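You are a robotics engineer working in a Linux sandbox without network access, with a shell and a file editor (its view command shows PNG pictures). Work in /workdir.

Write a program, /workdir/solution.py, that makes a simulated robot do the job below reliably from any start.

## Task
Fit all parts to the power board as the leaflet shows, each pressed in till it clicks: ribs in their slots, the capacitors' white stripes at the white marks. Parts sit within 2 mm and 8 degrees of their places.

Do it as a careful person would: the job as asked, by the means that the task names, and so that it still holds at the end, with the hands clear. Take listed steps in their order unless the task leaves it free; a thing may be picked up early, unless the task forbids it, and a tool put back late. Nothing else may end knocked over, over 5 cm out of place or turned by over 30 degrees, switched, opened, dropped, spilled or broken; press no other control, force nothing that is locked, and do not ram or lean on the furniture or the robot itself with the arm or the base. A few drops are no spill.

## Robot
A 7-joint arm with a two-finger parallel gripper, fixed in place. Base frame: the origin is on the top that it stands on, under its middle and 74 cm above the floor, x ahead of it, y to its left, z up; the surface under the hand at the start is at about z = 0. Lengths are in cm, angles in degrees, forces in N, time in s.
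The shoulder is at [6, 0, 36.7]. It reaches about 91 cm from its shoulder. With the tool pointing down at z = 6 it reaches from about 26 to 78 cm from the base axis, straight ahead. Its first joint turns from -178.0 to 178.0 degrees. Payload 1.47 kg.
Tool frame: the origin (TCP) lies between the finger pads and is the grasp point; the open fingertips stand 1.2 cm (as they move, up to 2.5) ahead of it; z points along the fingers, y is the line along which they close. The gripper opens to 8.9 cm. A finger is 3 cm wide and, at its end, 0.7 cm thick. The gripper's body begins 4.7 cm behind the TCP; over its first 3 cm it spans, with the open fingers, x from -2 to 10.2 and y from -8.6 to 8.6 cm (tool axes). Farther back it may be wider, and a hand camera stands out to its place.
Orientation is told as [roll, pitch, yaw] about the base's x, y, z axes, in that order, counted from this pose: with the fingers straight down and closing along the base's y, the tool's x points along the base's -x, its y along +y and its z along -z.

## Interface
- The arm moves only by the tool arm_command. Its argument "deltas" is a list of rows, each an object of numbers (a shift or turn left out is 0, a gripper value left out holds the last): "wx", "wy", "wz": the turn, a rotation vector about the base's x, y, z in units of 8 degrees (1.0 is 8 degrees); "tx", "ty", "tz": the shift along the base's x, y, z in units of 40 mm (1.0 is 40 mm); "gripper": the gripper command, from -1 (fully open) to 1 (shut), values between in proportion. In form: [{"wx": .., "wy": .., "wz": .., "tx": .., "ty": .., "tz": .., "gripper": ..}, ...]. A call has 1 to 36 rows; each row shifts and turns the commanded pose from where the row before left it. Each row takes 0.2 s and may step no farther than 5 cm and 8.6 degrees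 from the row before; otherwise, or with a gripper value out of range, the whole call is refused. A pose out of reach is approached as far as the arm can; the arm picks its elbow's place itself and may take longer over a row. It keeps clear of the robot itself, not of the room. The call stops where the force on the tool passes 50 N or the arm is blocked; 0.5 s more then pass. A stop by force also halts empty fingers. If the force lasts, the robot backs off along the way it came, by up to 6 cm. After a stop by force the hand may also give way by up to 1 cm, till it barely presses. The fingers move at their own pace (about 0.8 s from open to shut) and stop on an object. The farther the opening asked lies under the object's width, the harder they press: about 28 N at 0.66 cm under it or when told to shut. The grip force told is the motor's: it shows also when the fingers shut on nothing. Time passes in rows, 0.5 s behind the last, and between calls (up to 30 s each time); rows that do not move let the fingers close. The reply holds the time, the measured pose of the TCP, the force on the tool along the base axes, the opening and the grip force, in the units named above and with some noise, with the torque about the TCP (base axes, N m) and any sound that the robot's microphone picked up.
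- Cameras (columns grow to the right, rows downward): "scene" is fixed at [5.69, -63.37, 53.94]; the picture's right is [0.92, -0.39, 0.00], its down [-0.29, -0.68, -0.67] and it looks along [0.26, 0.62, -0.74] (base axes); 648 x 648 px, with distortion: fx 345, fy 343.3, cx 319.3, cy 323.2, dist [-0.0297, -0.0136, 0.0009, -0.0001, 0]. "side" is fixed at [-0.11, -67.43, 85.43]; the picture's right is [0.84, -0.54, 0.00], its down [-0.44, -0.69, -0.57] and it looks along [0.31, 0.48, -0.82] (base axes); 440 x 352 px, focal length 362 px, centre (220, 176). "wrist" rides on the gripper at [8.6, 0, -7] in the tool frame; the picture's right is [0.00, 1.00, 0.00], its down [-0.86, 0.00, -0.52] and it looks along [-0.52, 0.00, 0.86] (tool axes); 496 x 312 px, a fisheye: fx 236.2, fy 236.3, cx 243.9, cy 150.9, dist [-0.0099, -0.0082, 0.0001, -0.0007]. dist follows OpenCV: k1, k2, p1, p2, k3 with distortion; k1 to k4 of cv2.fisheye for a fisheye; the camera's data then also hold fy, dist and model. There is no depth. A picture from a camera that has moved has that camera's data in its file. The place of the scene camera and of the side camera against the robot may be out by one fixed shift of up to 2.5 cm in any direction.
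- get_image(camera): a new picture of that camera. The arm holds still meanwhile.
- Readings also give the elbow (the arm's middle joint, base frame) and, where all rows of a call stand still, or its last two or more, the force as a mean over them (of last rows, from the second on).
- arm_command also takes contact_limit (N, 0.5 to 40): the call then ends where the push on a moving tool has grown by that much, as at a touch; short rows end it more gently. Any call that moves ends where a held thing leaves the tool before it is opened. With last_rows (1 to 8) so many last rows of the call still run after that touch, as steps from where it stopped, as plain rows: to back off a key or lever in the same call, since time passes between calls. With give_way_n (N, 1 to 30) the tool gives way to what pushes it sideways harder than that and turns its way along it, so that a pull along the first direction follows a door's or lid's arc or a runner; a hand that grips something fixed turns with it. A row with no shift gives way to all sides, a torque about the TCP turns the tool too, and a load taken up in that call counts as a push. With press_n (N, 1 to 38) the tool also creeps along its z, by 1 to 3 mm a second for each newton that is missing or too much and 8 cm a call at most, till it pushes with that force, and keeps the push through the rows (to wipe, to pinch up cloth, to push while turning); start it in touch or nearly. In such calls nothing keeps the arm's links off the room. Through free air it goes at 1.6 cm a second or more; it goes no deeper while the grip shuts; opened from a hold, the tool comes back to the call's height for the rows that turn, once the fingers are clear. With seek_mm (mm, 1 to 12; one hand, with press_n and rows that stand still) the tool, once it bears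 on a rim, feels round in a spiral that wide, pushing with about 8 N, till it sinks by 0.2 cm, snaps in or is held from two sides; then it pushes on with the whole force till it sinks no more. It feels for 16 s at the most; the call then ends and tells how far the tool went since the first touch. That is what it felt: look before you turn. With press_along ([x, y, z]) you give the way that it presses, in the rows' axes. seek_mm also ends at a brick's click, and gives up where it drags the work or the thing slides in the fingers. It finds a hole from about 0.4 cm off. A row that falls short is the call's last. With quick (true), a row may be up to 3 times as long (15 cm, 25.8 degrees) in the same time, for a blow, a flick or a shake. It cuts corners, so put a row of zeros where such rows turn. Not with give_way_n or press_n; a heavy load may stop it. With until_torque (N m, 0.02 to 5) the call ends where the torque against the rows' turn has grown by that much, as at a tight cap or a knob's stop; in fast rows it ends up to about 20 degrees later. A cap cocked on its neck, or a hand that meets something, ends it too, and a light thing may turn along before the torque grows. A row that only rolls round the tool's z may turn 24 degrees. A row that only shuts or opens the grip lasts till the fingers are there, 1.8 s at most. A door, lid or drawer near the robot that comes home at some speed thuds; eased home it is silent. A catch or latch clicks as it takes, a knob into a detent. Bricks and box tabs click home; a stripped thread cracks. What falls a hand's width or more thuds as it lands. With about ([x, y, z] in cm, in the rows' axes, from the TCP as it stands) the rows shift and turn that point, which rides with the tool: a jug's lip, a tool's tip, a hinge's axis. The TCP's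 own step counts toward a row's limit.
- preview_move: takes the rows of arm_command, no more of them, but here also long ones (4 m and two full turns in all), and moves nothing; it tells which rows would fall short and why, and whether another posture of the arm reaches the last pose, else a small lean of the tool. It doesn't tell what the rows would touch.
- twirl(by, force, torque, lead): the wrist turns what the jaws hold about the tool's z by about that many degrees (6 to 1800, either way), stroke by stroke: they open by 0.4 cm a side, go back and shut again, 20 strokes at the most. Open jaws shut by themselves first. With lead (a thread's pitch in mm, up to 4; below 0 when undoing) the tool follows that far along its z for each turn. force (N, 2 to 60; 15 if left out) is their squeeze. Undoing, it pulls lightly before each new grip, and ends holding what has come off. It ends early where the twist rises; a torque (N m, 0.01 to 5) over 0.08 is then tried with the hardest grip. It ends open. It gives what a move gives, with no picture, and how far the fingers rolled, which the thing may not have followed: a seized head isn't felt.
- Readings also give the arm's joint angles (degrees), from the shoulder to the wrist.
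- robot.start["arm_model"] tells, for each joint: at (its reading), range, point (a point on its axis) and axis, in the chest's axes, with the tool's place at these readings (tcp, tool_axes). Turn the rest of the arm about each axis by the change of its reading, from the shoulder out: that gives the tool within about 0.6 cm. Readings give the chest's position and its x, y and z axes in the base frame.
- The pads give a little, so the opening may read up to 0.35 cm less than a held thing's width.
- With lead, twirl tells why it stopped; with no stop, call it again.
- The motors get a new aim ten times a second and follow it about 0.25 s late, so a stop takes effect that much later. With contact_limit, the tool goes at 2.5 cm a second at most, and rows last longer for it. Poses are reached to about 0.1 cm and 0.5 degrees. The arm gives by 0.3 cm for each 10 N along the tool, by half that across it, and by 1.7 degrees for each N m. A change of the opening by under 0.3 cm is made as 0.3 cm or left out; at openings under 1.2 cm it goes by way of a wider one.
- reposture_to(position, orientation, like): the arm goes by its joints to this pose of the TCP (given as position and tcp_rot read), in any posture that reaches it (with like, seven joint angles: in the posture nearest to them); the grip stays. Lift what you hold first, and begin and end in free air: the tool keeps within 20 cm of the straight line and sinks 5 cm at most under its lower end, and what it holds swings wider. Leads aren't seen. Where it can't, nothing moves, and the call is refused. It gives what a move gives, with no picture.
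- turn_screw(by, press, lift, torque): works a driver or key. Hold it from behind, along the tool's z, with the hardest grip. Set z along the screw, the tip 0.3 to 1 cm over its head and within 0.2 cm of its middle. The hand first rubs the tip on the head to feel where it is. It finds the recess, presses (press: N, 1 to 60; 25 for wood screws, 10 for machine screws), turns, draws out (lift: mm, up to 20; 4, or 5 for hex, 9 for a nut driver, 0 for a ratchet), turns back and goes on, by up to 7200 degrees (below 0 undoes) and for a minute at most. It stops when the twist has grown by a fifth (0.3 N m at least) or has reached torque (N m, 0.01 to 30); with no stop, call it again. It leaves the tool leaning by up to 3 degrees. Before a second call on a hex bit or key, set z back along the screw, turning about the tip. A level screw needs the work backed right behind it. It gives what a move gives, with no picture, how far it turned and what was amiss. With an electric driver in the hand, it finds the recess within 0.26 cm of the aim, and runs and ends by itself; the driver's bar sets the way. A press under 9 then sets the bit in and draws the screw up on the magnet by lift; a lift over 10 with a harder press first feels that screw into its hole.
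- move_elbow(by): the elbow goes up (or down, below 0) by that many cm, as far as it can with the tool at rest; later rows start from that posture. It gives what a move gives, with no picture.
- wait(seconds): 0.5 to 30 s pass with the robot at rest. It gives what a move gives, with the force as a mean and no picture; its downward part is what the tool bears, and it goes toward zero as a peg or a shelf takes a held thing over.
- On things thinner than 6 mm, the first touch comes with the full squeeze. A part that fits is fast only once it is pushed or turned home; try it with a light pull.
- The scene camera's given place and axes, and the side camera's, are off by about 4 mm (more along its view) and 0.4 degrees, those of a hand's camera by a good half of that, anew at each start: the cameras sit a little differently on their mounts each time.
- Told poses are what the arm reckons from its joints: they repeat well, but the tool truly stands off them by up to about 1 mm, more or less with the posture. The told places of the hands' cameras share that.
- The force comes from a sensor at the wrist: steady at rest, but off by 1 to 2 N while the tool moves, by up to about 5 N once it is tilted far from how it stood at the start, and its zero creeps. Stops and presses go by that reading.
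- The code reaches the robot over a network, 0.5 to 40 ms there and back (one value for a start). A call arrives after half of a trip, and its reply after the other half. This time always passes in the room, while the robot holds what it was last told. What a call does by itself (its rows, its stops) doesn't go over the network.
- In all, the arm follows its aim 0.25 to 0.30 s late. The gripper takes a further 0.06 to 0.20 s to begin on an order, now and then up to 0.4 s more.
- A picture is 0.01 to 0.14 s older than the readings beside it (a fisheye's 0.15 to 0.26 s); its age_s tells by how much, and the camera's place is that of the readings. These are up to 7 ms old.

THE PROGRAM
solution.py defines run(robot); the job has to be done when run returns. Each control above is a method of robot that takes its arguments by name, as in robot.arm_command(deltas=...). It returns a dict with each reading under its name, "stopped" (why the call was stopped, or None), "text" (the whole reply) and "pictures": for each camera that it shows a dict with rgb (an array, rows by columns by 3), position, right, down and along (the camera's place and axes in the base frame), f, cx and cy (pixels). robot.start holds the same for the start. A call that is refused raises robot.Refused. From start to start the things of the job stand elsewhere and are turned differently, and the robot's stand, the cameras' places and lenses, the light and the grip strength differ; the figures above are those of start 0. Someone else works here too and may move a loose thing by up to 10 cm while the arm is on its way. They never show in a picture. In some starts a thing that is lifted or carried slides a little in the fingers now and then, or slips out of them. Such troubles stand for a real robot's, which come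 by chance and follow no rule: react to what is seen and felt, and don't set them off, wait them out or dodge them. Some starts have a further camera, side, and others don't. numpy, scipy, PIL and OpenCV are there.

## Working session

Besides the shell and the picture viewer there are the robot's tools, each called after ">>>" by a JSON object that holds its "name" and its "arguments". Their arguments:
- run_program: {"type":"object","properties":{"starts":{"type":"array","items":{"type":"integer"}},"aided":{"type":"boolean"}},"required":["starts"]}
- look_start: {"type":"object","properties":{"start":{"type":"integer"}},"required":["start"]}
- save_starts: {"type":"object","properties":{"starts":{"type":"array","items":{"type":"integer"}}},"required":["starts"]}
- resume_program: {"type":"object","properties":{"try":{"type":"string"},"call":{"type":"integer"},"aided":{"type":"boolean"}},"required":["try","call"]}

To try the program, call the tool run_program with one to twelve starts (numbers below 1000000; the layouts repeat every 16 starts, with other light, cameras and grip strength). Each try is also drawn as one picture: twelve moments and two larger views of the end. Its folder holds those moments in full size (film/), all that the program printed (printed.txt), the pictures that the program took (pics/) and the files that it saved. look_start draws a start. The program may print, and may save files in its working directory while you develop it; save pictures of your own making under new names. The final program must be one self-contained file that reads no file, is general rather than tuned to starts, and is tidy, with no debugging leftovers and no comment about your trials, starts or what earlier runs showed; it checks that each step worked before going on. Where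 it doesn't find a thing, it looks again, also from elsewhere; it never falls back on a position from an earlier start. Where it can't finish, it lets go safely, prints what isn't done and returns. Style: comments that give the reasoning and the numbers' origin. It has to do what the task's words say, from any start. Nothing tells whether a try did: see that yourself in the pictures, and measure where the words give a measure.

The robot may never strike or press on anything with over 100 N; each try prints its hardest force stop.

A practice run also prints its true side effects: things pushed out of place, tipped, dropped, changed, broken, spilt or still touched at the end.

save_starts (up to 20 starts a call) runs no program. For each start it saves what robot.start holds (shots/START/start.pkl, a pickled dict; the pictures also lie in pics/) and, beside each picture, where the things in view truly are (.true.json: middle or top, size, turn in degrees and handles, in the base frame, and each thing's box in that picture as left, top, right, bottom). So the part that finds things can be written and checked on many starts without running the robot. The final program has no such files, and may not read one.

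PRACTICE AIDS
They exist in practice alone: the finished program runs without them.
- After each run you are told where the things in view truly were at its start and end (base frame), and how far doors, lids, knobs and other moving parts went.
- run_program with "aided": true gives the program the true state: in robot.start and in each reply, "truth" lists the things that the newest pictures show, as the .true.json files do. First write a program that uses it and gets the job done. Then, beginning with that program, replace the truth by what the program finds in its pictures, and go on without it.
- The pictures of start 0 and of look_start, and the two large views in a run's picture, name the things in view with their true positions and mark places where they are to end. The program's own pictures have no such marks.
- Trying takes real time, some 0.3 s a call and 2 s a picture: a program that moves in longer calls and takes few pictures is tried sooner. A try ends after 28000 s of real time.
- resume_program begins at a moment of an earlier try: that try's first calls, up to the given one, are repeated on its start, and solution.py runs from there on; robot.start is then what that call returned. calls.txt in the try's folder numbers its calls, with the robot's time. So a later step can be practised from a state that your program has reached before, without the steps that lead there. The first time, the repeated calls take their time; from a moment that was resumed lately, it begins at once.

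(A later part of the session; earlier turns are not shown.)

```bash
cd /workdir; cut -c1-170 runs/013_start6/printed.txt | sed -n '215,400p'
```

```text
1253   socket d [-0.02  0.02] e 0.63
1256   press 8 f [-2.  1.  4.] off [-0.19 -0.12  0.69]   
1258   press 19 f [-2.  3. 15.] off [-0.23 -0.11  0.33]   
1260   hold #182 sh 0.20 e 0.87 d [ 0.07 -0.06  0.17 -1.42] ERR[-0.23  0.04 -0.11] tilt 1/1 yaw 3
1260   let go at [ 32.37 -38.86   5.29] f [ 1. -2.  3.]
1269   press 11 f [-1.  1.  7.] off [ 32.62 -39.01  10.31]   
1270   press 23 f [-1.  1. 21.] off [ 32.66 -39.13  10.22]   
1272   press 31 f [-1.  2. 28.] off [ 32.68 -38.91   9.82] heard: snap  
1276 TAKE ring choke at [ 54. -23.   1.] cost 12.2 w 3.6 mg 0.10 lean 65->45 table up
1284   hover #183 sh 0.47 e 0.64 moved [-0.11 -0.05 -0.36] ERR[-0.04 -0.06 -0.37] tilt 111/109 yaw -1
1291   hold #184 sh 0.43 e 0.58 d [ 0.06 -0.11  0.18 -0.27] ERR[-0.04  0.07 -0.31] tilt 111/109 yaw -0
1291   took w 3.69 grip 28
ring choke: stopped in row 17: the arm was blocked; the commanded pose is now the measured one
1304   let go at [  6.9  -46.46   6.27] f [-0.  1. -1.]
1397 SURVEY #204 mount [-0.24  0.17 -0.13][ 0.2  0.3 -0.2] ['[ 35.98 -34.    -0.  ][   0.1   -0.1 -179.3]', '[ 59.56 -32.63  -0.  ][   0.    0. -180.]', '[ 10.68 -23.32  
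1414 EXAMINE [  0. -40.   2.] #204-206 ring  ERR[-0.01  0.05 -0.07] tilt 96/93 yaw 1 []
1414 TAKE ring choke at [ -0. -39.   1.] cost 10.5 w 3.8 mg 0.60 lean 6->0 table lying
1423   hover #207 sh 0.20 e 0.64 moved [-0.09  0.16 -0.16] ERR[-0.11  0.21 -0.23] tilt 95/93 yaw 1
1430   hold #208 sh 0.19 e 0.48 d [-0.1   0.03  0.51 -0.08] ERR[-0.26  0.26 -0.25] tilt 94/94 yaw 2
1430   took w 3.81 grip 28
1438   hold #209 sh 0.22 e 0.43 d [-0.05  0.09 -0.97 -0.31] ERR[-0.32 -0.1  -0.35] tilt 91/89 yaw 1
1441   let go at [ 50.54 -11.04   0.7 ] f [-0.  0. -0.]
1454 EXAMINE [ 50. -11.   1.] #210-212 ring  ERR[-0.09  0.1  -0.04] tilt 95/93 yaw 1 []
1454 TAKE ring choke at [ 51. -11.   1.] cost 9.9 w 3.6 mg 0.40 lean 50->45 table up
1467   hover #213 sh 0.36 e 0.69 moved [ 0.04  0.01 -0.2 ] ERR[-0.06  0.11 -0.24] tilt 95/93 yaw 1
1473   hold #214 sh 0.39 e 0.61 d [ 0.07 -0.11  0.09 -0.04] ERR[ 0.04  0.11 -0.16] tilt 95/93 yaw -0
1473   took w 3.69 grip 28
1481   hold #215 sh 0.20 e 0.79 d [-0.07  0.23  0.02 -0.39] ERR[-0.32 -0.   -0.09] tilt 0/2 yaw 2
1482   hold #216 sh 0.19 e 0.82 d [-0.04  0.05  0.06 -0.12] ERR[-0.38 -0.05 -0.01] tilt 0/2 yaw 1
1485   let go at [ 50.49 -11.     2.37] f [ 1.  0. -0.]
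1488 TAKE ring choke at [ 50. -11.   2.] cost 0.8 w 1.4 mg 0.60 lean 0->0 board FINAL
1492   hover #217 sh 0.35 e 0.59 moved [0.26 0.21 0.  ] ERR[-0.14  0.21  0.  ] tilt 0/0 yaw 1
1499   hold #218 sh 0.33 e 0.58 d [-0.03  0.03 -0.89 -0.28] ERR[-0.02  0.22 -0.  ] tilt 1/0 yaw 0
1499   took w 1.56 grip 28
1505   hold #219 sh 0.46 e 0.37 d [-0.02  0.02  0.52  0.02] ERR[-0.09  0.07 -0.13] tilt 0/1 yaw 0
1505   socket d [-0.05  0.1 ] e 0.52
1508   press 8 f [-1.  1.  2.] off [-0.06 -0.02 -0.05] heard: snap  
1510   let go at [ 27.33 -38.8    4.77] f [-0. -1.  0.]
1524 EXAMINE [ 20. -57.   3.] #220-222  [('bla', 0.69)]
1546 EXAMINE [ 66. -21.   1.] #223-225 relay ERR[-0.03  0.21 -0.01] tilt 66/66 yaw 1 []
1546 TAKE relay at [ 66. -22.   2.] cost 7.0 w 2.8 mg 0.60 lean 21->45 table up
1553   hover #226 sh 0.21 e 0.94 moved [-0.08 -0.03 -0.05] ERR[-0.11  0.18 -0.06] tilt 66/66 yaw 1
1560   hold #227 sh 0.22 e 0.95 d [ 0.   -0.18 -4.3  -0.77] ERR[-0.14 -0.02  0.14] tilt 62/66 yaw 1
1560   took w 2.79 grip 28
1566   hold #228 sh 0.05 e 0.95 d [-0.29  0.28 -0.05  0.42] ERR[-0.38 -0.02  0.08] tilt 0/4 yaw 1
1567   hold #229 sh 0.06 e 0.95 d [ 0.01 -0.   -0.21 -0.3 ] ERR[-0.26  0.04  0.09] tilt 0/4 yaw 0
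1570   let go at [ 50.54 -11.     2.03] f [ 1.  0. -0.]
1573 TAKE relay at [ 50. -11.   2.] cost 1.0 w 2.8 mg 0.60 lean 0->0 board FINAL
1577   hover #230 sh 0.29 e 0.70 moved [ 0.29  0.18 -0.01] ERR[-0.23  0.13 -0.01] tilt 0/0 yaw 1
1584   hold #231 sh 0.17 e 0.82 d [-0.1   0.06 -0.77 -0.96] ERR[-0.27  0.05 -0.09] tilt 2/1 yaw 1
1584   took w 2.79 grip 28
1589   hold #232 sh 0.15 e 0.79 d [-0.02  0.02  2.95  1.38] ERR[ 0.11  0.32 -0.13] tilt 3/1 yaw -1
1589   socket d [ 0.07 -0.03] e 0.53
1592   press 8 f [-0.  1.  2.] off [ 0.   -0.06  0.73]   
1594   press 18 f [-1.  4. 15.] off [0.03 0.11 0.49]   
1596   hold #233 sh 0.17 e 0.61 d [ 0.37 -0.31  1.38 -0.33] ERR[0.05 0.02 0.18] tilt 2/2 yaw -0
1596   let go at [ 44.85 -33.98   5.07] f [ 3. -1.  3.]
1606   press 11 f [-0.  2.  7.] off [ 44.97 -33.67   9.1 ]   
1608   press 23 f [-2.  3. 19.] off [ 44.91 -33.63   8.63] heard: snap  
1621 EXAMINE [ 43. -21.   1.] #234-236 relay ERR[-0.    0.06  0.02] tilt 90/90 yaw 1 []
1621 TAKE relay at [ 44. -21.   1.] cost 8.6 w 2.8 mg 0.60 lean 30->60 table up
1633   hover #237 sh 0.16 e 0.89 moved [ 0.1  -0.03 -0.03] ERR[ 0.1   0.03 -0.01] tilt 90/90 yaw 1
1639   hold #238 sh 0.21 e 0.84 d [-0.13  0.09 -0.5  -0.54] ERR[ 0.14  0.03 -0.02] tilt 90/90 yaw 0
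1639   took w 2.79 grip 28
1651   hold #239 sh 0.62 e 0.45 d [-0.19  0.06  1.54  0.38] ERR[ 0.01  0.04 -0.34] tilt 2/1 yaw 0
1654   let go at [ 50.49 -11.03   1.62] f [ 0. -0.  0.]
1657 TAKE relay at [ 50. -11.   2.] cost 2.0 w 2.8 mg 0.60 lean 0->0 board FINAL
1667   hover #240 sh 0.22 e 0.69 moved [-0.16  0.04 -0.  ] ERR[-0.16  0.14 -0.  ] tilt 0/0 yaw -0
1673   hold #241 sh 0.11 e 0.88 d [-0.23  0.13 -0.99 -1.  ] ERR[-0.14 -0.13 -0.19] tilt 2/2 yaw 1
1673   took w 2.79 grip 28
1680   hold #242 sh 0.11 e 0.90 d [0.02 0.   1.4  1.09] ERR[ 0.1   0.36 -0.18] tilt 1/1 yaw -0
1680   socket d [ 0.07 -0.03] e 0.64
1683   press 8 f [-0.  1.  1.] off [0.05 0.06 0.51]   
1685   press 18 f [-2.  4. 15.] off [0.03 0.1  0.43]   
1687   hold #243 sh 0.20 e 0.80 d [-0.18 -0.01 -3.54 -0.46] ERR[ 0.05  0.53 -0.16] tilt 3/0 yaw 1
1687   let go at [ 40.45 -33.47   4.74] f [ 1. -1.  3.]
1696   press 11 f [-1.  2.  6.] off [ 40.5  -33.7    9.18]   
1698   press 23 f [-1.  2. 18.] off [ 40.47 -33.64   8.63] heard: snap  
1701 TAKE control card at [ 11. -30.   3.] cost 2.8 w 0.2 mg 0.60 lean 0->0 board FINAL
1708   hover #244 sh 0.49 e 0.74 moved [0.01 0.16 0.04] ERR[-0.04  0.07  0.  ] tilt 0/0 yaw 1
1714   hold #245 sh 0.30 e 0.88 d [-0.02 -0.11  0.84 -1.22] ERR[0.07 0.06 0.14] tilt 1/0 yaw 1
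1714   took w 0.21 grip 24
1723   hold #246 sh 0.40 e 0.79 d [-0.09 -0.23  2.18  0.41] ERR[-0.02  0.11  0.31] tilt 2/1 yaw 1
1723   socket d [-0.02  0.06] e 0.52
1726   press 8 f [-1.  1.  7.] off [-0.01 -0.02  1.27]   
1731   press 12 seek f [-1.  1.  7.] off [ 0.25 -0.02  0.69]  stopped in row 6: it sank and bears again, or is held from two sides; the commanded pose is now the measured
1733   press 16 f [-2.  2. 13.] off [ 0.25 -0.06  0.49]   
1735   hold #247 sh 0.46 e 0.75 d [ 0.32  0.01 -3.11 -0.01] ERR[0.33 0.16 0.25] tilt 6/5 yaw 1
1735   let go at [ 35.13 -33.74   5.15] f [ 2. -0.  3.]
1744   press 11 f [-1.  1.  6.] off [ 34.58 -34.07   9.6 ]   
1746   press 23 f [-4.  1. 20.] off [ 34.22 -34.17   9.36] heard: snap  
1749 TAKE driver card at [ 16. -28.   3.] cost 2.9 w 0.2 mg 0.60 lean 0->0 board FINAL
1756   hover #248 sh 0.43 e 0.71 moved [-0.04  0.1   0.04] ERR[-0.1   0.13  0.  ] tilt 0/0 yaw 1
1762   hold #249 sh 0.26 e 0.90 d [-0.   -0.07 -0.12 -1.14] ERR[-0.05  0.09  0.05] tilt 1/0 yaw 1
1762   took w 0.21 grip 24
1772   hold #250 sh 0.34 e 0.86 d [ 0.05 -0.41  3.06 -0.33] ERR[0.06 0.12 0.5 ] tilt 3/0 yaw 2
1772   socket d [-0.02  0.12] e 0.61
1773   hold #251 sh 0.34 e 0.88 d [ 0.21 -0.16 -1.33  0.01] ERR[0.28 0.09 0.63] tilt 1/3 yaw 2
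1773   socket d [-0.01  0.15] e 0.60
1775   hold #252 sh 0.30 e 0.90 d [ 0.1  -0.27 -0.2   0.24] ERR[0.42 0.11 0.9 ] tilt 1/2 yaw 1
1775   socket d [-0.02  0.11] e 0.61
1782   press 48 f [-1.  4. 36.] off [-0.04  0.06  1.54]   
1798   press 52 seek f [-0.  1.  8.] off [0.02 0.44 1.59]   []
1800   press 57 f [-3.  4. 32.] off [0.01 0.4  1.54]   
1817   press 57 seek f [-0.  1.  7.] off [-0.32  0.34  1.59]   []
1819   press 40 f [-1.  3. 32.] off [-0.31  0.24  1.56]   
1819   hold #253 sh 0.39 e 0.85 d [-0.11  0.14 -0.73  0.87] ERR[0.33 0.09 0.54] tilt 0/0 yaw 0
1821   hold #254 sh 0.39 e 0.84 d [-0.09 -0.01 -1.48 -0.1 ] ERR[0.22 0.17 0.55] tilt 2/1 yaw 1
1821   socket d [-0.01  0.13] e 0.63
1827   press 51 f [-4.  3. 37.] off [-0.33  0.2   1.45]   
1838   press 55 seek f [-1.  2. 12.] off [-0.08  0.09  0.88]  stopped in row 6: it sank and bears again, or is held from two sides; the commanded pose is now the measured
1840   press 59 f [-1.  5. 30.] off [-0.05  0.06  0.85]   
1857   press 59 seek f [-0.  1.  8.] off [0.01 0.25 0.84]   []
1858   press 43 f [ 1.  3. 34.] off [0.1  0.14 0.73] heard: snap  
1858   hold #255 sh 0.46 e 0.73 d [ 0.37 -0.24 -4.67 -0.12] ERR[0.51 0.2  0.95] tilt 5/4 yaw 1
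driver card: stopped in row 7: the force on the tool passed its limit at 53 N (the readings are from after the stop); the commanded pose is now the measured one
1862   let go at [ 27.52 -32.99   6.55] f [ 0.  0. -1.]
1952 SURVEY #275 mount [-0.25 -0.16  0.08][-0.8  0.4 -0.2] ['[ 35.81 -34.01   0.03][  -0.2   -1.  -179.1]', '[ 59.55 -32.58  -0.  ][   0.     0.  -179.9]', '[ 10.7  -23.3
1963 EXAMINE [ 27. -30.   5.] #275-277 drive ERR[-0.05  0.04 -0.03] tilt 65/64 yaw 1 []
1963 TAKE driver card at [ 27. -31.   4.] cost 10.2 w 5.2 mg 0.40 lean 5->60 table up
1970   hover #278 sh 0.13 e 0.82 moved [-0.08 -0.1  -0.13] ERR[-0.13 -0.06 -0.15] tilt 66/64 yaw 1
1977   hold #279 sh 0.19 e 0.91 d [-0.05  0.16  0.96  0.25] ERR[ 0.02 -0.14 -0.3 ] tilt 66/64 yaw -0
1977   took w 5.19 grip 27
1988   hold #280 sh 0.15 e 0.93 d [ 0.16 -0.18  1.9  -0.53] ERR[-0.12 -0.05 -0.09] tilt 2/2 yaw -0
1991   let go at [ 48.99 -16.48   2.26] f [ 1. -0.  0.]
1994 TAKE driver card at [ 49. -16.   2.] cost 1.5 w 0.2 mg 0.60 lean 0->1 board FINAL
2003   hover #281 sh 0.35 e 0.86 moved [ 0.15  0.06 -0.01] ERR[ 0.1   0.05 -0.01] tilt 0/0 yaw 0
2009   hold #282 sh 0.19 e 0.93 d [-0.2   0.01 -0.47 -0.7 ] ERR[-0.06  0.15 -0.04] tilt 0/0 yaw 1
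2009   took w 0.21 grip 24
2016   hold #283 sh 0.38 e 0.87 d [-0.11  0.12  0.22  0.6 ] ERR[ 0.2   0.08 -0.18] tilt 1/1 yaw 0
2016   socket d [0.01 0.07] e 0.67
2019   press 8 f [0. 1. 5.] off [-0.04  0.02  0.54]   
2020   press 16 f [-0.  2. 15.] off [-0.02  0.03  0.52]   
2022   hold #284 sh 0.45 e 0.78 d [ 0.13 -0.    1.62  0.19] ERR[ 0.1   0.04 -0.18] tilt 3/1 yaw 1
2022   let go at [ 27.6  -33.76   5.42] f [ 1. -2.  3.]
2032   press 11 f [ 0. -0.  7.] off [ 28.04 -34.34  10.18]   
2033   press 23 f [-0. -2. 20.] off [ 28.17 -34.93  10.07]   
2035   press 31 f [ 0. -4. 12.] off [ 27.69 -34.79   7.1 ]   
2037   press 37 f [-3.  5. 24.] off [ 27.65 -34.86   6.59]   
2040 TAKE yellow fuse at [  9. -26.   3.] cost 4.0 w 2.9 mg 0.60 lean 0->1 board FINAL
2047   hover #285 sh 0.27 e 0.79 moved [-0.06  0.04 -0.  ] ERR[-0.04  0.08  0.  ] tilt 0/0 yaw 2
2054   hold #286 sh 0.16 e 0.87 d [-0.12  0.21 -1.31  0.19] ERR[ 0.02 -0.07 -0.31] tilt 2/3 yaw -0
2054   took w 2.91 grip 28
2062   hold #287 sh 0.19 e 0.84 d [-0.18  0.15  1.85  0.44] ERR[ 0.02  0.23 -0.45] tilt 2/3 yaw -1
2062   socket d [0.13 0.04] e 0.60
2063   hold #288 sh 0.15 e 0.86 d [ 0.07 -0.11 -1.19 -0.33] ERR[-0.02  0.17 -0.31] tilt 2/2 yaw -1
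2063   socket d [0.21 0.02] e 0.54
2067   press 8 f [1. 1. 1.] off [ 0.01 -0.    0.47]   
2068   press 19 f [-2.  2. 12.] off [-0.03 -0.04 -0.28] heard: snap  
2070   let go at [ 40.39 -30.77   3.78] f [ 2. -1.  3.]
2073 TAKE orange fuse at [  7. -23.   3.] cost 4.9 w 2.9 mg 0.60 lean 0->1 board FINAL
2080   hover #289 sh 0.28 e 0.75 moved [-0.03  0.08 -0.01] ERR[-0.05  0.02  0.  ] tilt 0/0 yaw -0
2087   hold #290 sh 0.27 e 0.71 d [-0.02  0.05  1.28  0.28] ERR[-0.09  0.07 -0.05] tilt 1/0 yaw 1
2087   took w 2.88 grip 28
2095   hold #291 sh 0.12 e 0.90 d [-0.18  0.25 -2.76  0.19] ERR[ 0.05  0.14 -0.27] tilt 3/2 yaw -0
2095   socket d [ 0.25 -0.02] e 0.64
2096   hold #292 sh 0.15 e 0.83 d [ 0.06 -0.03  0.13 -0.04] ERR[ 0.08  0.15 -0.3 ] tilt 1/1 yaw 1
2096   socket d [ 0.16 -0.08] e 0.64
2099   press 8 f [1. 1. 2.] off [ 0.07 -0.01  0.8 ]   
2101   press 19 f [-1.  2. 12.] off [ 0.07 -0.   -0.12] heard: snap  
2103   let go at [ 45.25 -30.75   3.85] f [ 2. -1.  3.]
2106 TAKE orange fuse at [ 14. -24.   3.] cost 5.1 w 0.8 mg 0.60 lean 15->14 board FINAL
2114   hover #293 sh 0.37 e 0.73 moved [ 0.12 -0.    0.01] ERR[ 0.05 -0.01  0.02] tilt 7/2 yaw 0
2120   hold #294 sh 0.32 e 0.74 d [-0.03  0.13  2.21 -0.87] ERR[-0.01  0.07 -0.1 ] tilt 6/6 yaw 1
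2120   took w 0.81 grip 27
2127   hold #295 sh 0.31 e 0.87 d [ 0.01 -0.01  1.67  0.33] ERR[ 0.05  0.15 -0.08] tilt 1/2 yaw 0
2127   socket d [ 0.19 -0.13] e 0.57
2130   press 9 f [0. 1. 3.] off [ 0.16 -0.01  0.55]   
2132   press 19 f [-2.  2. 15.] off [ 0.13 -0.01  0.07] heard: snap  
2134   let go at [ 45.3  -28.08   4.04] f [ 3. -1.  3.]
2136 TAKE orange fuse at [ 13. -20.   3.] cost 6.4 w 2.9 mg 0.60 lean 7->15 board FINAL
2144   hover #296 sh 0.42 e 0.57 moved [ 0.08 -0.06 -0.05] ERR[ 0.07 -0.08 -0.01] tilt 0/0 yaw -0
2150   hold #297 sh 0.11 e 0.88 d [-0.18  0.24 -0.66 -0.34] ERR[-0.04  0.07 -0.24] tilt 1/1 yaw 1
2150   took w 2.88 grip 28
2158   hold #298 sh 0.11 e 0.94 d [-0.08  0.02 -0.83 -0.13] ERR[ 0.02  0.23 -0.28] tilt 1/1 yaw 1
2158   socket d [0.26 0.02] e 0.55
2161   press 9 f [0. 0. 1.] off [-0.   -0.03  0.6 ]   
2163   press 19 f [-2.  3. 13.] off [-0.01 -0.   -0.21] heard: snap  
2165   let go at [ 40.42 -28.02   3.85] f [ 2. -1.  3.]
2184 EXAMINE [ 15. -41.   1.] #299-301 short ERR[ 0.04  0.   -0.14] tilt 90/90 yaw 0 []
2184 TAKE short terminal block at [ 15. -41.   1.] cost 9.4 w 2.2 mg 0.25 lean 30->60 table up
2197   hover #302 sh 0.37 e 0.47 moved [0.35 0.   0.08] ERR[ 0.4   0.   -0.06] tilt 90/90 yaw 1
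2203   hold #303 sh 0.39 e 0.58 d [-0.26  0.2   0.91 -0.19] ERR[ 0.06  0.07 -0.09] tilt 89/90 yaw 0
2203   took w 2.25 grip 28
2213   hold #304 sh 0.33 e 0.74 d [-0.35  0.54  2.3   0.5 ] ERR[-0.22 -0.26 -0.49] tilt 2/1 yaw 0
2214   hold #305 sh 0.30 e 0.75 d [-0.14  0.22  0.27 -0.36] ERR[-0.18 -0.31 -0.79] tilt 0/4 yaw 0
```

```bash
cd /workdir; cut -c1-170 runs/013_start12/printed.txt | grep -v "took w" | sed -n '1,150p'
```

```text
  82 SURVEY #15 mount [ 0.07  0.31 -0.1 ][ 0.4 -0.1  0. ] ['[38.97 34.06 -0.  ][-0.2  0.  -0.3]', '[15.16 32.8  -0.  ][0.  0.  0.1]', '[61.83 25.91 -0.  ][0. 0. 4.]'] ['l
  82 TAKE capacitor at [14. 30.  3.] cost 2.6 w 3.0 mg 0.60 lean 1->0 board FINAL
 102   hover #15 sh 0.24 e 0.83 moved [-0.23  0.04 -0.19] ERR[-0.34  0.05 -0.18] tilt 2/0 yaw 3
 108   hold #16 sh 0.29 e 0.84 d [-0.12  0.04 -0.18 -0.43] ERR[-0.49  0.06 -0.22] tilt 2/0 yaw 3
 118   hold #17 sh 0.31 e 0.79 d [ 0.19 -0.2   0.17  0.72] ERR[-0.29 -0.17  0.01] tilt 0/2 yaw 2
 118   socket d [-0.06 -0.04] e 0.42
 119   hold #18 sh 0.31 e 0.81 d [ 0.03 -0.04  0.08  2.28] ERR[-0.26 -0.12  0.07] tilt 1/2 yaw 0
 119   socket d [-0.07 -0.05] e 0.45
 122   press 9 f [-1. -1.  3.] off [-0.13 -0.08  0.65]   
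 124   press 19 f [-2. -2. 16.] off [-0.15 -0.09  0.49]   
 126   hold #19 sh 0.25 e 0.84 d [-0.5   0.28 -3.7   1.75] ERR[-0.72 -0.24 -0.29] tilt 4/1 yaw -2
 126   let go at [29.08 38.66  5.11] f [1. 2. 3.]
 136   press 12 f [-1. -1.  8.] off [29.82 39.12 10.29]   
 137   press 24 f [-1. -1. 19.] off [29.87 39.16  9.84] heard: snap  
 141 TAKE capacitor at [23. 38.  2.] cost 13.5 w 3.0 mg 0.10 lean 25->20 table lying
 146   hover #20 sh 0.36 e 0.63 moved [-0.21 -0.15 -0.32] ERR[-0.16 -0.16 -0.35] tilt 103/105 yaw -38
 153   hold #21 sh 0.25 e 0.74 d [-0.09  0.   -1.98  1.29] ERR[-0.23 -0.2  -0.26] tilt 105/106 yaw -36
 159   hold #22 sh 0.37 e 0.74 d [ 0.02 -0.1   0.13 -0.36] ERR[-0.1  -0.23 -0.33] tilt 90/90 yaw -64
 162   let go at [46.51 17.49  1.25] f [0. 0. 1.]
 178 EXAMINE [46. 18.  2.] #23-25 capac ERR[-0.09  0.08 -0.05] tilt 90/90 yaw -1 []
 178 TAKE capacitor at [47. 18.  1.] cost 8.1 w 3.0 mg 0.60 lean 45->45 ring nests up
 192   hover #26 sh 0.27 e 0.84 moved [ 0.04  0.09 -0.48] ERR[-0.05  0.17 -0.53] tilt 90/90 yaw -1
 199   hold #27 sh 0.47 e 0.75 d [-0.06  0.23 -1.43 -0.86] ERR[-0.06  0.07 -0.73] tilt 88/90 yaw -4
 207   hold #28 sh 0.28 e 0.86 d [ 0.22 -0.28 -0.18 -0.45] ERR[ 0.19 -0.32  0.06] tilt 0/2 yaw 8
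 207   socket d [ 0. -0.] e 0.56
 208   hold #29 sh 0.26 e 0.85 d [-0.   -0.03  0.03 -0.87] ERR[ 0.14 -0.25  0.05] tilt 0/2 yaw 9
 208   socket d [-0.03  0.05] e 0.55
 218   press 8 seek f [ 1. -1.  7.] off [-0.41  0.68  0.99]   []
 222   hold #30 sh 0.28 e 0.77 d [ 0.08  0.05 -0.02 -2.51] ERR[ 0.08 -0.18 -0.1 ] tilt 2/3 yaw 10
 222   socket d [-0.    0.02] e 0.54
 226   let go at [19.4  38.95  4.02] f [ 0.  0. -1.]
 244 EXAMINE [19. 39.  3.] #31-33 capac ERR[-0.04  0.04  0.04] tilt 0/0 yaw -2 []
 244 TAKE capacitor at [19. 39.  3.] cost 1.2 w 3.0 mg 0.60 lean 0->0 board FINAL
 258   hover #34 sh 0.28 e 0.79 moved [ 0.11 -0.15 -0.08] ERR[ 0.07 -0.1  -0.03] tilt 0/0 yaw -1
 265   hold #35 sh 0.19 e 0.78 d [ -0.21   0.19  -0.21 -13.96] ERR[ 0.19 -0.26 -0.18] tilt 0/0 yaw 13
 271   hold #36 sh 0.23 e 0.88 d [ 0.07 -0.15  0.43  1.47] ERR[-0.29  0.03 -0.05] tilt 0/0 yaw 11
 271   socket d [-0.06  0.02] e 0.41
 275   press 9 f [-1. -1.  3.] off [-0.17  0.03  0.66]   
 277   press 19 f [-2. -2. 15.] off [-0.17  0.03  0.45]   
 279   hold #37 sh 0.20 e 0.85 d [-0.42  0.23 -3.17  3.67] ERR[-0.66  0.09 -0.29] tilt 3/0 yaw 8
 279   let go at [33.34 38.99  5.11] f [2. 2. 3.]
 288   press 12 f [-1. -1.  8.] off [34.05 39.12 10.34]   
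 290   press 24 f [-1. -2. 21.] off [34.07 39.22 10.29]   
 292   press 32 f [-1. -1. 30.] off [34.09 39.29 10.22]   
 294   press 38 f [-1. -2. 35.] off [34.09 39.08  9.82] heard: snap  
 297 TAKE capacitor at [24. 45.  1.] cost 12.4 w 4.6 mg 0.40 lean 0->0 table lying
 306   hover #38 sh 0.16 e 0.83 moved [-0.09  0.02  0.03] ERR[-0.07  0.07 -0.01] tilt 90/90 yaw -0
 313   hold #39 sh 0.20 e 0.80 d [-0.27  0.21 -0.63  2.38] ERR[ 0.13  0.3  -0.26] tilt 90/90 yaw 0
 321   hold #40 sh 0.17 e 0.80 d [-0.15  0.03  1.19 -1.28] ERR[-0.19 -0.33 -0.2 ] tilt 90/90 yaw 1
 325   let go at [46.52 17.52  1.25] f [0. 0. 0.]
 338 EXAMINE [46. 18.  2.] #41-43 capac ERR[-0.01 -0.14 -0.07] tilt 90/90 yaw 0 []
 338 TAKE capacitor at [47. 18.  1.] cost 8.1 w 3.0 mg 0.60 lean 45->45 ring nests up
 350   hover #44 sh 0.30 e 0.82 moved [ 0.02  0.03 -0.36] ERR[ 0.01 -0.12 -0.43] tilt 90/90 yaw 1
 357   hold #45 sh 0.46 e 0.64 d [-0.05 -0.05 -2.38  2.66] ERR[ 0.07 -0.19 -0.38] tilt 88/90 yaw 1
 364   hold #46 sh 0.30 e 0.79 d [ 0.1  -0.02 -0.5   0.92] ERR[ 0.09 -0.33  0.07] tilt 1/4 yaw -7
 364   socket d [-0.06  0.06] e 0.53
 375   press 8 seek f [-0. -1.  6.] off [ 0.32 -0.4   0.08]  stopped in row 6: it sank and bears again, or is held from two sides; the commanded pose is now the measured 
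 377   let go at [19.6  38.67  3.48] f [ 0. -0.  1.]
 395 EXAMINE [19. 39.  3.] #47-49 capac ERR[-0.02  0.    0.01] tilt 11/12 yaw -3 []
 395 TAKE capacitor at [20. 39.  3.] cost 1.3 w 3.0 mg 0.60 lean 11->0 board FINAL
 407   hover #50 sh 0.26 e 0.81 moved [-0.1  -0.22 -0.12] ERR[-0.12 -0.22 -0.11] tilt 12/12 yaw -3
 414   hold #51 sh 0.27 e 0.78 d [-0.09  0.01  0.53 -1.94] ERR[-0.1  -0.28 -0.08] tilt 12/11 yaw -1
 420   hold #52 sh 0.29 e 0.84 d [ 0.01  0.03 -1.52 -0.06] ERR[ 0.31 -0.14 -0.11] tilt 2/0 yaw -1
 420   socket d [ 0.04 -0.07] e 0.60
 423   press 9 f [ 1. -1.  4.] off [ 0.31 -0.02  0.76]   
 425   press 20 f [-0. -3. 15.] off [ 0.36 -0.06  0.35]   
 427   hold #53 sh 0.18 e 0.87 d [-0.04  0.05 -0.32 -0.05] ERR[ 0.31 -0.09 -0.2 ] tilt 1/2 yaw -1
 427   let go at [38.61 38.71  5.2 ] f [2. 2. 3.]
 436   press 12 f [-1. -0.  7.] off [38.2  39.11 10.33]   
 438   press 24 f [-2. -1. 21.] off [38.21 39.2  10.27]   
 440   press 32 f [-2. -2. 28.] off [38.08 39.03  9.83] heard: snap  
 462 EXAMINE [15. 57.  2.] #54-56 capac ERR[-0.11 -0.16 -0.06] tilt 90/90 yaw 90 []
 462 TAKE capacitor at [15. 56.  1.] cost 8.2 w 3.0 mg 0.60 lean 45->45 ring nests up
 473   hover #57 sh 0.32 e 0.74 moved [-0.02  0.04 -0.44] ERR[-0.13 -0.11 -0.5 ] tilt 89/90 yaw 84
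 480   hold #58 sh 0.43 e 0.54 d [-0.33  0.5  -3.24 -0.67] ERR[-0.04 -0.01 -1.12] tilt 85/90 yaw 143
 488   hold #59 sh 0.26 e 0.88 d [ 0.41 -0.57  0.43 -0.4 ] ERR[ 0.11 -0.32  0.1 ] tilt 0/5 yaw 10
 488   socket d [-0.03  0.11] e 0.57
 489   hold #60 sh 0.24 e 0.89 d [ 0.07 -0.07  0.15  0.33] ERR[ 0.12 -0.27  0.13] tilt 1/5 yaw 10
 489   socket d [-0.02  0.09] e 0.57
 500   press 8 seek f [-0. -0.  6.] off [ 0.19 -0.43  0.09]  stopped in row 6: it sank and bears again, or is held from two sides; the commanded pose is now the measured 
 502   let go at [19.51 38.68  3.48] f [-1. -0.  1.]
 520 EXAMINE [19. 39.  3.] #61-63 capac ERR[-0.01 -0.01  0.05] tilt 0/0 yaw -0 []
 520 TAKE capacitor at [19. 39.  3.] cost 1.0 w 3.0 mg 0.60 lean 0->0 board FINAL
 530   hover #64 sh 0.19 e 0.87 moved [ 0.07 -0.1  -0.09] ERR[ 0.06 -0.11 -0.04] tilt 0/0 yaw 3
 536   hold #65 sh 0.22 e 0.77 d [-0.15  0.08  0.52 -0.05] ERR[ 0.1  -0.3  -0.13] tilt 1/0 yaw 3
 542   hold #66 sh 0.20 e 0.86 d [ 0.02 -0.06 -0.51  0.76] ERR[-0.21  0.02 -0.09] tilt 1/1 yaw 3
 542   socket d [-0.06  0.  ] e 0.74
 545   press 9 f [-2. -0.  3.] off [-0.16  0.04  0.56]   
 547   press 19 f [-2. -2. 13.] off [-0.18 -0.01 -0.05] heard: snap  
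 549   let go at [42.14 38.85  4.83] f [2. 2. 3.]
 568 EXAMINE [26. 15.  1.] #67-69 ring  ERR[-0.01 -0.05 -0.02] tilt 94/93 yaw -1 []
 568 TAKE ring choke at [26. 15.  1.] cost 12.0 w 3.8 mg 0.60 lean 5->0 table lying
 578   hover #70 sh 0.18 e 0.69 moved [-0.02  0.14 -0.12] ERR[-0.03  0.1  -0.14] tilt 95/93 yaw -0
 584   hold #71 sh 0.16 e 0.64 d [-0.03 -0.07  0.6   0.64] ERR[-0.06  0.14 -0.14] tilt 95/93 yaw -1
 594   hold #72 sh 0.16 e 0.65 d [ 0.1  -0.11  2.91 -0.51] ERR[-0.02  0.    0.02] tilt 93/88 yaw -0
 597   let go at [46.55 17.48  1.23] f [-0.  0.  0.]
 609 EXAMINE [46. 18.  1.] #73-75 ring  ERR[ 0.    0.03 -0.02] tilt 95/93 yaw -1 []
 609 TAKE ring choke at [47. 18.  1.] cost 9.9 w 3.6 mg 0.40 lean 50->45 table up
 622   hover #76 sh 0.34 e 0.70 moved [-0.01 -0.07 -0.32] ERR[-0.   -0.04 -0.34] tilt 95/93 yaw -1
 628   hold #77 sh 0.36 e 0.66 d [ 0.05 -0.04 -0.01 -0.12] ERR[-0.04 -0.07 -0.27] tilt 95/94 yaw -0
 636   hold #78 sh 0.23 e 0.83 d [-0.08  0.23 -0.23  0.28] ERR[-0.43  0.26 -0.03] tilt 0/1 yaw 1
 637   hold #79 sh 0.22 e 0.83 d [ 0.05 -0.03  0.14  0.1 ] ERR[-0.38  0.15 -0.04] tilt 0/1 yaw 1
 641   let go at [46.41 17.5   2.4 ] f [-0.  0.  1.]
 644 TAKE ring choke at [46. 18.  2.] cost 0.7 w 1.4 mg 0.60 lean 0->0 board FINAL
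 649   hover #80 sh 0.28 e 0.63 moved [ 0.25 -0.21  0.01] ERR[-0.05 -0.01  0.01] tilt 0/0 yaw 1
 655   hold #81 sh 0.30 e 0.52 d [-0.11  0.   -0.16 -0.14] ERR[-0.06 -0.16 -0.06] tilt 0/0 yaw 0
 660   hold #82 sh 0.41 e 0.43 d [-0.17  0.35 -2.64  0.65] ERR[-0.35 -0.06 -0.34] tilt 3/0 yaw -1
 660   socket d [0.01 0.05] e 0.62
 661   hold #83 sh 0.48 e 0.42 d [-0.11  0.16  0.73  0.04] ERR[-0.43 -0.02 -0.57] tilt 1/3 yaw -0
 661   socket d [0.1  0.05] e 0.62
 665   press 9 f [-2. -1.  5.] off [0.17 0.12 0.54]   
 666   press 20 f [-3. -1. 16.] off [0.15 0.11 0.52]   
 668   hold #84 sh 0.38 e 0.32 d [-0.2   0.34  3.94  0.01] ERR[-0.69 -0.09 -0.91] tilt 4/1 yaw -0
 668   let go at [47.11 38.61  4.69] f [-0.  1.  2.]
 676   press 12 f [-1. -1.  7.] off [47.84 38.87  9.8 ]   
 677   press 24 f [-3. -2. 21.] off [47.77 38.82  9.72] heard: snap  
 681 TAKE relay at [24. 31.  2.] cost 11.8 w 2.8 mg 0.25 lean 12->0 table lying
 687   hover #85 sh 0.19 e 0.91 moved [ 0.   -0.03 -0.05] ERR[-0.04 -0.02 -0.09] tilt 95/94 yaw -0
 693   hold #86 sh 0.17 e 0.83 d [ 0.26 -0.28 -0.77  0.51] ERR[0.02 0.21 0.24] tilt 94/94 yaw -1
 700   hold #87 sh 0.10 e 0.91 d [-0.18  0.25  2.24 -0.56] ERR[ 0.02 -0.01 -0.08] tilt 92/90 yaw -0
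 701   hold #88 sh 0.09 e 0.91 d [-0.06  0.03 -0.14  0.14] ERR[ 0.05 -0.08 -0.01] tilt 90/88 yaw 0
 704   let go at [46.56 17.47  1.19] f [-1.  1.  1.]
 719 EXAMINE [46. 18.  1.] #89-91 relay ERR[ 0.04 -0.01  0.03] tilt 90/90 yaw -0 []
 719 TAKE relay at [47. 17.  1.] cost 7.4 w 2.8 mg 0.60 lean 45->45 table up
 735   hover #92 sh 0.29 e 0.94 moved [ 0.08 -0.15 -0.04] ERR[ 0.12 -0.15 -0.01] tilt 90/90 yaw 0
 741   hold #93 sh 0.23 e 0.95 d [-0.01  0.01 -0.83 -0.27] ERR[ 0.13 -0.11 -0.03] tilt 89/90 yaw -0
 749   hold #94 sh 0.06 e 0.96 d [-0.13  0.28  0.14  0.56] ERR[-0.26  0.07  0.05] tilt 0/1 yaw -1
 750   hold #95 sh 0.06 e 0.95 d [-0.02  0.04  0.2   0.05] ERR[-0.29  0.16  0.07] tilt 0/1 yaw -0
 753   let go at [46.52 17.57  1.95] f [-0.  0.  1.]
 756 TAKE relay at [46. 18.  2.] cost 1.2 w 2.8 mg 0.60 lean 0->0 board FINAL
 760   hover #96 sh 0.24 e 0.71 moved [ 0.24 -0.07 -0.01] ERR[-0.08 -0.02 -0.01] tilt 0/0 yaw 0
 766   hold #97 sh 0.13 e 0.85 d [-0.17  0.12 -0.08  0.59] ERR[-0.23  0.13 -0.16] tilt 1/1 yaw -1
 771   hold #98 sh 0.13 e 0.87 d [-0.09  0.09  0.54 -0.64] ERR[-0.06 -0.31 -0.23] tilt 0/0 yaw 0
 771   socket d [ 0.   -0.09] e 0.46
 775   press 9 f [-1. -1.  5.] off [0.08 0.13 0.58]   
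 776   press 19 f [-2. -2. 18.] off [0.09 0.14 0.56]   
 778   hold #99 sh 0.21 e 0.79 d [ 0.17 -0.19 -0.17  0.23] ERR[-0.06 -0.22 -0.01] tilt 2/2 yaw -0
 778   let go at [30.14 33.78  4.99] f [1. 1. 3.]
 786   press 12 f [-1.  2.  7.] off [30.37 34.31  9.22]   
 788   press 24 f [-2. -0. 20.] off [30.37 34.38  8.66] heard: snap  
 799 EXAMINE [34. 22.  2.] #100-102 relay ERR[-0.03 -0.    0.04] tilt 90/90 yaw 0 []
 799 TAKE relay at [34. 21.  1.] cost 8.3 w 2.8 mg 0.40 lean 45->45 table up
 810   hover #103 sh 0.32 e 0.92 moved [-0.03  0.15 -0.03] ERR[-0.05  0.15  0.01] tilt 90/90 yaw -0
 817   hold #104 sh 0.18 e 0.96 d [-0.15  0.42  7.45  0.12] ERR[ 0.03 -0.03 -0.46] tilt 97/90 yaw 0
 825   hold #105 sh 0.07 e 0.96 d [ 0.04 -0.02 -0.61  0.24] ERR[-0.33  0.14 -0.06] tilt 1/8 yaw -1
relay: the way it sits in the fingers leaves them no room
 825   let go at [46.49 17.49  3.14] f [-0.  0.  1.]
 923 SURVEY #125 mount [-0.02  0.32 -0.14][ 0.4  0.1 -0.5] ['[38.99 34.05 -0.  ][-0.2 -0.1  0.3]', '[15.15 32.79 -0.  ][0.  0.  0.6]', '[61.82 25.93 -0.  ][0.  0.  4.5]']
relay: can't get a view
1019 SURVEY #144 mount [ 0.02  0.31 -0.14][ 0.4  0.1 -0.4] ['[38.97 34.06 -0.  ][-0.1 -0.1  0.3]', '[15.15 32.78 -0.  ][0.  0.  0.5]', '[61.79 25.95 -0.  ][0.  0.  4.3]']
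```

```bash
cd /workdir; cut -c1-150 runs/013_start1/printed.txt | grep -v -E "took w|hold #|socket d|hover" | sed -n '1,140p'
```

```text
  91 SURVEY #17 mount [-0.35  0.09 -0.28][-0.2  0.1  0.2] ['[ 24.73 -23.49  -0.  ][   0.1   -0.1 -135.2]', '[38.73 -2.16 -0.  ][   0.     0.  -136.1]'
  91 TAKE capacitor at [49.  1.  1.] cost 9.4 w 3.0 mg 0.25 lean 60->30 ring nests up
 134   let go at [46.16 -3.74  4.31] f [0. 1. 0.]
 148 EXAMINE [46. -4.  3.] #20-22 capac ERR[-0.09 -0.05 -0.02] tilt 24/25 yaw 1 []
 148 TAKE capacitor at [45. -4.  4.] cost 6.1 w 3.0 mg 0.60 lean 6->30 ring nests up
 186   press 8 seek f [-1.  0.  6.] off [-0.47  0.17  0.04]  stopped in row 6: it sank and bears again, or is held from two sides; the commanded pose 
 188   let go at [42.62 -6.55  3.44] f [0. 1. 1.]
 203 EXAMINE [43. -7.  3.] #26-28 capac ERR[-0.13 -0.07 -0.03] tilt 12/13 yaw 2 []
 203 TAKE capacitor at [43. -6.  3.] cost 3.3 w 3.0 mg 0.60 lean 12->0 board FINAL
 233   press 9 f [-1.  2.  3.] off [-0.04  0.19  0.69]   
 235   press 19 f [-2.  2. 16.] off [-0.03  0.2   0.45]   
 237   let go at [ 34.5  -19.82   5.2 ] f [ 2. -1.  2.]
 245   press 12 f [-0.  0.  8.] off [ 34.69 -20.52  10.32]   
 246   press 24 f [-3.  0. 21.] off [ 34.65 -20.58   9.83] heard: snap  
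 250 TAKE capacitor at [47.  5.  1.] cost 8.6 w 3.0 mg 0.60 lean 45->45 ring nests up
 295   press 8 seek f [-0.  0.  7.] off [-0.03  0.14  0.81]   []
 297   let go at [45.97 -3.65  4.2 ] f [3. 1. 1.]
 312 EXAMINE [46. -4.  3.] #37-39 capac ERR[-0.17 -0.13 -0.04] tilt 62/62 yaw -2 []
 312 TAKE capacitor at [45. -4.  3.] cost 7.5 w 3.0 mg 0.60 lean 17->45 ring nests up
 351   press 8 seek f [-0.  1.  6.] off [-0.47 -0.26  0.11]  stopped in row 6: it sank and bears again, or is held from two sides; the commanded pose 
 353   let go at [45.62 -4.02  3.52] f [0. 1. 0.]
 370 EXAMINE [46. -4.  3.] #43-45 capac ERR[-0.11 -0.16  0.04] tilt 0/0 yaw 0 []
 370 TAKE capacitor at [46. -4.  3.] cost 2.4 w 3.0 mg 0.60 lean 0->0 board FINAL
 395   press 8 f [-1. -0.  4.] off [-0.01 -0.14  0.8 ]   
 397   press 19 f [-2. -0. 14.] off [-0.09 -0.22  0.38]   
 399   let go at [ 31.54 -23.55   5.31] f [ 2. -1.  2.]
 407   press 12 f [0. 1. 7.] off [ 31.88 -23.4   10.3 ]   
 409   press 24 f [-0.  1. 22.] off [ 31.99 -23.51  10.21]   
 410   press 32 f [-2.  2. 30.] off [ 31.9  -23.41   9.81] heard: snap  
 427 EXAMINE [ 43. -19.   2.] #50-52 capac ERR[-0.1  -0.2   0.01] tilt 90/90 yaw 90 []
 427 TAKE capacitor at [ 43. -19.   2.] cost 11.0 w 3.0 mg 0.40 lean 0->0 table lying
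 456   let go at [41.51 16.51  1.2 ] f [ 1. -0.  0.]
 470 EXAMINE [42. 16.  2.] #56-58 capac ERR[-0.16 -0.02 -0.  ] tilt 90/90 yaw -1 []
 470 TAKE capacitor at [42. 16.  1.] cost 7.8 w 3.0 mg 0.60 lean 60->30 ring nests up
 502   let go at [46.05 -3.81  4.3 ] f [ 0.  1. -0.]
 516 EXAMINE [46. -4.  3.] #63-65 capac ERR[-0.22 -0.05 -0.08] tilt 59/60 yaw 21 []
 516 TAKE capacitor at [45. -4.  3.] cost 8.0 w 3.0 mg 0.60 lean 14->45 ring nests up
capacitor: no free way
 536   let go at [44.96 -3.94  5.61] f [ 0. -0.  0.]
No view from there: no free way
 631 SURVEY #87 mount [-0.24  0.12 -0.28][-0.1 -0.2  0.3] ['[ 24.68 -23.54  -0.01][   0.    -0.3 -135.4]', '[38.62 -2.24 -0.  ][   0.     0.  -136.9]'
 652 EXAMINE [ 55. -18.   2.] #87-89 capac ERR[-0.09  0.1  -0.03] tilt 90/90 yaw 1 []
 652 TAKE capacitor at [ 50. -16.   2.] cost 12.4 w 3.0 mg 0.25 lean 36->60 ring nests up
 687   let go at [45.99 -3.76  3.71] f [0. 1. 1.]
 706 EXAMINE [46. -4.  3.] #94-96 capac ERR[-0.13 -0.2  -0.  ] tilt 66/67 yaw -19 []
 706 TAKE capacitor at [46. -4.  3.] cost 7.5 w 3.0 mg 0.60 lean 51->15 ring nests up
 755   press 8 seek f [ 1. -0.  7.] off [0.16 0.41 0.58]   []
 757   let go at [43.01 -6.23  3.96] f [ 2. -1.  2.]
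 769 EXAMINE [43. -7.  3.] #101-103 capac ERR[-0.09 -0.13  0.05] tilt 0/0 yaw -4 []
 769 TAKE capacitor at [44. -6.  4.] cost 2.4 w 3.0 mg 0.60 lean 0->0 board FINAL
 800   press 8 f [-1.  1.  6.] off [0.05 0.03 0.69]   
 801   press 19 f [-1.  1. 17.] off [0.04 0.05 0.7 ]   
 803   let go at [ 28.63 -26.03   5.75] f [0. 0. 2.]
 811   press 12 f [1. 1. 7.] off [ 28.95 -26.37  10.44]   
 812   press 24 f [ 1.  3. 21.] off [ 29.14 -26.22  10.25]   
 814   press 32 f [-2.  3. 29.] off [ 29.01 -25.95   9.83] heard: snap  
 818 TAKE capacitor at [ 54. -18.   1.] cost 11.8 w 4.6 mg 0.60 lean 15->15 table lying
 842   let go at [51.48  5.48  1.24] f [ 0. -0.  0.]
 854 EXAMINE [52.  6.  2.] #111-113 capac ERR[-0.15 -0.04 -0.05] tilt 90/90 yaw -1 []
 854 TAKE capacitor at [52.  6.  1.] cost 7.9 w 3.0 mg 0.40 lean 60->30 ring nests up
 886   let go at [46.   -3.89  4.22] f [0. 0. 0.]
 899 EXAMINE [46. -4.  3.] #119-121 capac ERR[-0.19 -0.05 -0.12] tilt 60/61 yaw 10 []
 899 TAKE capacitor at [45. -4.  3.] cost 8.3 w 3.0 mg 0.60 lean 15->45 ring nests up
capacitor: no free way
 917   let go at [45.14 -3.96  5.66] f [0. 0. 0.]
1006 SURVEY #143 mount [-0.24  0.15 -0.28][-0.1 -0.2  0.3] ['[ 24.66 -23.55  -0.  ][   0.    -0.4 -135.4]', '[38.56 -2.19 -0.  ][   0.     0.  -137.3]
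1006 TAKE capacitor at [45. -4.  4.] cost 8.2 w 3.0 mg 0.60 lean 35->45 ring nests up
capacitor: the capacitor isn't where it was
1111 SURVEY #163 mount [-0.26  0.16 -0.28][-0.  -0.1  0.3] ['[ 24.67 -23.54  -0.01][   0.    -0.4 -135.4]', '[38.54 -2.2  -0.  ][   0.     0.  -137.2]
1111 TAKE capacitor at [45. -4.  4.] cost 8.8 w 3.0 mg 0.60 lean 35->45 ring nests up
1144   let go at [42.85 -6.74  3.34] f [0. 1. 1.]
1160 EXAMINE [43. -7.  3.] #166-168 capac ERR[-0.03 -0.06  0.05] tilt 0/0 yaw -4 []
1160 TAKE capacitor at [43. -7.  3.] cost 8.7 w 3.0 mg 0.60 lean 30->30 board FINAL
1190   press 9 f [ 1.  0. -0.] off [0.01 0.04 0.01]   
1192   press 20 f [ 1.  0. 13.] off [ 0.07 -0.18 -0.83]   
1194   let go at [ 25.81 -29.26   4.2 ] f [ 1. -1.  3.]
1204   press 12 f [-1.  1.  7.] off [ 25.58 -29.27  10.35]   
1205   press 24 f [-1.  3. 22.] off [ 25.47 -29.25  10.2 ]   
1207   press 32 f [-0.  1. 28.] off [ 25.48 -29.21   9.84] heard: snap  
1236 EXAMINE [ -6. -50.   2.] #175-178  [('cop', 0.47), ('bla', 0.37)]
1274 EXAMINE [30.  6.  1.] #179-181 ring  ERR[-0.05 -0.14 -0.02] tilt 104/104 yaw -1 []
1274 TAKE ring choke at [30.  5.  1.] cost 11.2 w 3.6 mg 0.40 lean 59->45 table up
1302   let go at [51.5   5.51  2.44] f [1. 1. 1.]
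1305 TAKE ring choke at [52.  6.  2.] cost 4.2 w 1.4 mg 0.60 lean 0->0 board FINAL
ring choke: the way it sits in the fingers leaves them no room
1322   let go at [ 21.94 -33.13   7.33] f [ 0. -1.  0.]
1413 SURVEY #208 mount [-0.22  0.12 -0.25][-0.1 -0.2  0.4] ['[ 24.64 -23.56  -0.01][  -0.    -0.5 -135.4]', '[38.51 -2.22 -0.  ][   0.     0.  -137.2]
1426 EXAMINE [ 22. -33.   5.] #208-210 ring  ERR[-0.08 -0.04 -0.02] tilt 0/0 yaw -1 []
1426 TAKE ring choke at [ 22. -33.   5.] cost 2.1 w 1.4 mg 0.60 lean 0->0 board FINAL
1448   press 8 f [0. 1. 4.] off [-0.    0.04  0.64]   
1450   press 19 f [ 0.  2. 17.] off [0.06 0.06 0.51]   
1452   let go at [ 21.92 -32.98   5.56] f [ 2. -2.  2.]
1459   press 12 f [-0.  1.  8.] off [ 21.91 -32.99   9.81]   
1460   press 24 f [-1.  3. 22.] off [ 21.85 -32.91   9.69] heard: snap  
1477 EXAMINE [23. -6.  1.] #215-217 relay ERR[-0.04 -0.17  0.05] tilt 90/90 yaw -1 []
1477 TAKE relay at [24. -5.  1.] cost 12.0 w 2.8 mg 0.60 lean 15->15 table lying
1508   let go at [52.06  4.51  1.27] f [ 1. -0.  0.]
1523 EXAMINE [52.  4.  1.] #221-223 relay ERR[-0.04 -0.1   0.03] tilt 90/90 yaw -2 []
1523 TAKE relay at [52.  5.  1.] cost 7.5 w 2.8 mg 0.60 lean 60->30 table up
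1548   let go at [52.06  4.52  1.93] f [0. 1. 0.]
1550 TAKE relay at [52.  4.  2.] cost 2.9 w 2.8 mg 0.60 lean 0->0 board FINAL
1573   press 9 f [0. 0. 2.] off [-0.06  0.    0.64]   
1575   press 20 f [-1.  2. 17.] off [-0.09  0.13  0.45]   
1577   let go at [ 30.57 -16.9    4.58] f [ 2. -0.  3.]
1585   press 13 f [-0.  1.  8.] off [ 30.75 -17.21   9.21]   
1587   press 25 f [-1.  0. 18.] off [ 30.73 -17.2    8.65] heard: snap  
1611 EXAMINE [57. -6.  1.] #231-233 relay ERR[-0.1  -0.08  0.02] tilt 90/90 yaw -1 []
1611 TAKE relay at [56. -6.  1.] cost 7.8 w 2.8 mg 0.60 lean 30->60 table up
1637   let go at [51.97  4.45  1.51] f [-0.  0.  1.]
1640 TAKE relay at [52.  4.  2.] cost 3.7 w 2.8 mg 0.60 lean 0->0 board FINAL
1665   press 9 f [ 1. -0.  1.] off [-0.01 -0.01  0.57]   
1667   press 20 f [ 0.  1. 18.] off [ 0.02 -0.05  0.53]   
1668   let go at [ 27.77 -20.14   4.83] f [ 1. -0.  3.]
1676   press 12 f [-0.  1.  8.] off [ 27.66 -20.29   9.1 ]   
1677   press 24 f [-1.  2. 23.] off [ 27.65 -20.28   9.09]   
1679   press 32 f [-1.  1. 32.] off [ 27.65 -20.28   9.09]   
1681   press 38 f [-0.  0. 37.] off [ 27.64 -20.27   9.08]   
relay: it didn't click
1773 SURVEY #261 mount [-0.36  0.01 -0.09][-0.5  0.  -0.7] ['[ 24.78 -23.55  -0.  ][   0.6   -0.2 -134.3]', '[38.55 -2.17 -0.  ][   0.    0. -136.]', 
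1818 EXAMINE [-18. -51.   1.] #261-264  [('bla', 0.62), ('bla', 0.59)]
1872 EXAMINE [-13. -46.   1.] #265-268  [('bla', 0.6), ('bla', 0.55), ('cop', 0.43)]
1904 EXAMINE [ 14. -35.   6.] #269-271  []
1915 EXAMINE [ 11. -40.   2.] #272-274 orang ERR[-0.03 -0.04 -0.02] tilt 0/2 yaw 1 []
1927 EXAMINE [ 14. -11.   5.] #275-277  []
1946 EXAMINE [38. -9.  6.] #278-280  []
1960 EXAMINE [ 35. -13.   5.] #281-283  []
1973 EXAMINE [43. -6.  2.] #284-286  []
1988 EXAMINE [15. -6.  6.] #287-289  []
2003 EXAMINE [ 29. -54.   5.] #290-292  [('bla', 0.69)]
2028 EXAMINE [32.  1.  2.] #293-295  []
2042 EXAMINE [37.  5.  2.] #296-298  []
2063 EXAMINE [ -5. -47.   6.] #299-301  [('cop', 0.33)]
2104 EXAMINE [  3. -70.   2.] #302-305  [('bla', 0.58)]
2130 EXAMINE [42.  2.  2.] #306-308  []
2142 EXAMINE [47. -3.  2.] #309-311  []
2158 EXAMINE [-10. -44.   1.] #312-314  [('bla', 0.62), ('cop', 0.42)]
2181 EXAMINE [  0. -43.   2.] #315-317  []
2192 EXAMINE [  7. -41.   3.] #318-320 orang ERR[-0.1  -0.05 -0.02] tilt 0/2 yaw 1 []
2203 EXAMINE [  6. -45.   3.] #321-323 yello ERR[ 0.01 -0.06  0.01] tilt 0/2 yaw 1 | orang ERR[ 0.04 -0.07 -0.01] tilt 0/2 yaw 1 []
2214 EXAMINE [ 13. -44.   2.] #324-326 drive ERR[-0.16  0.01 -0.02] tilt 0/0 yaw 0 []
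```

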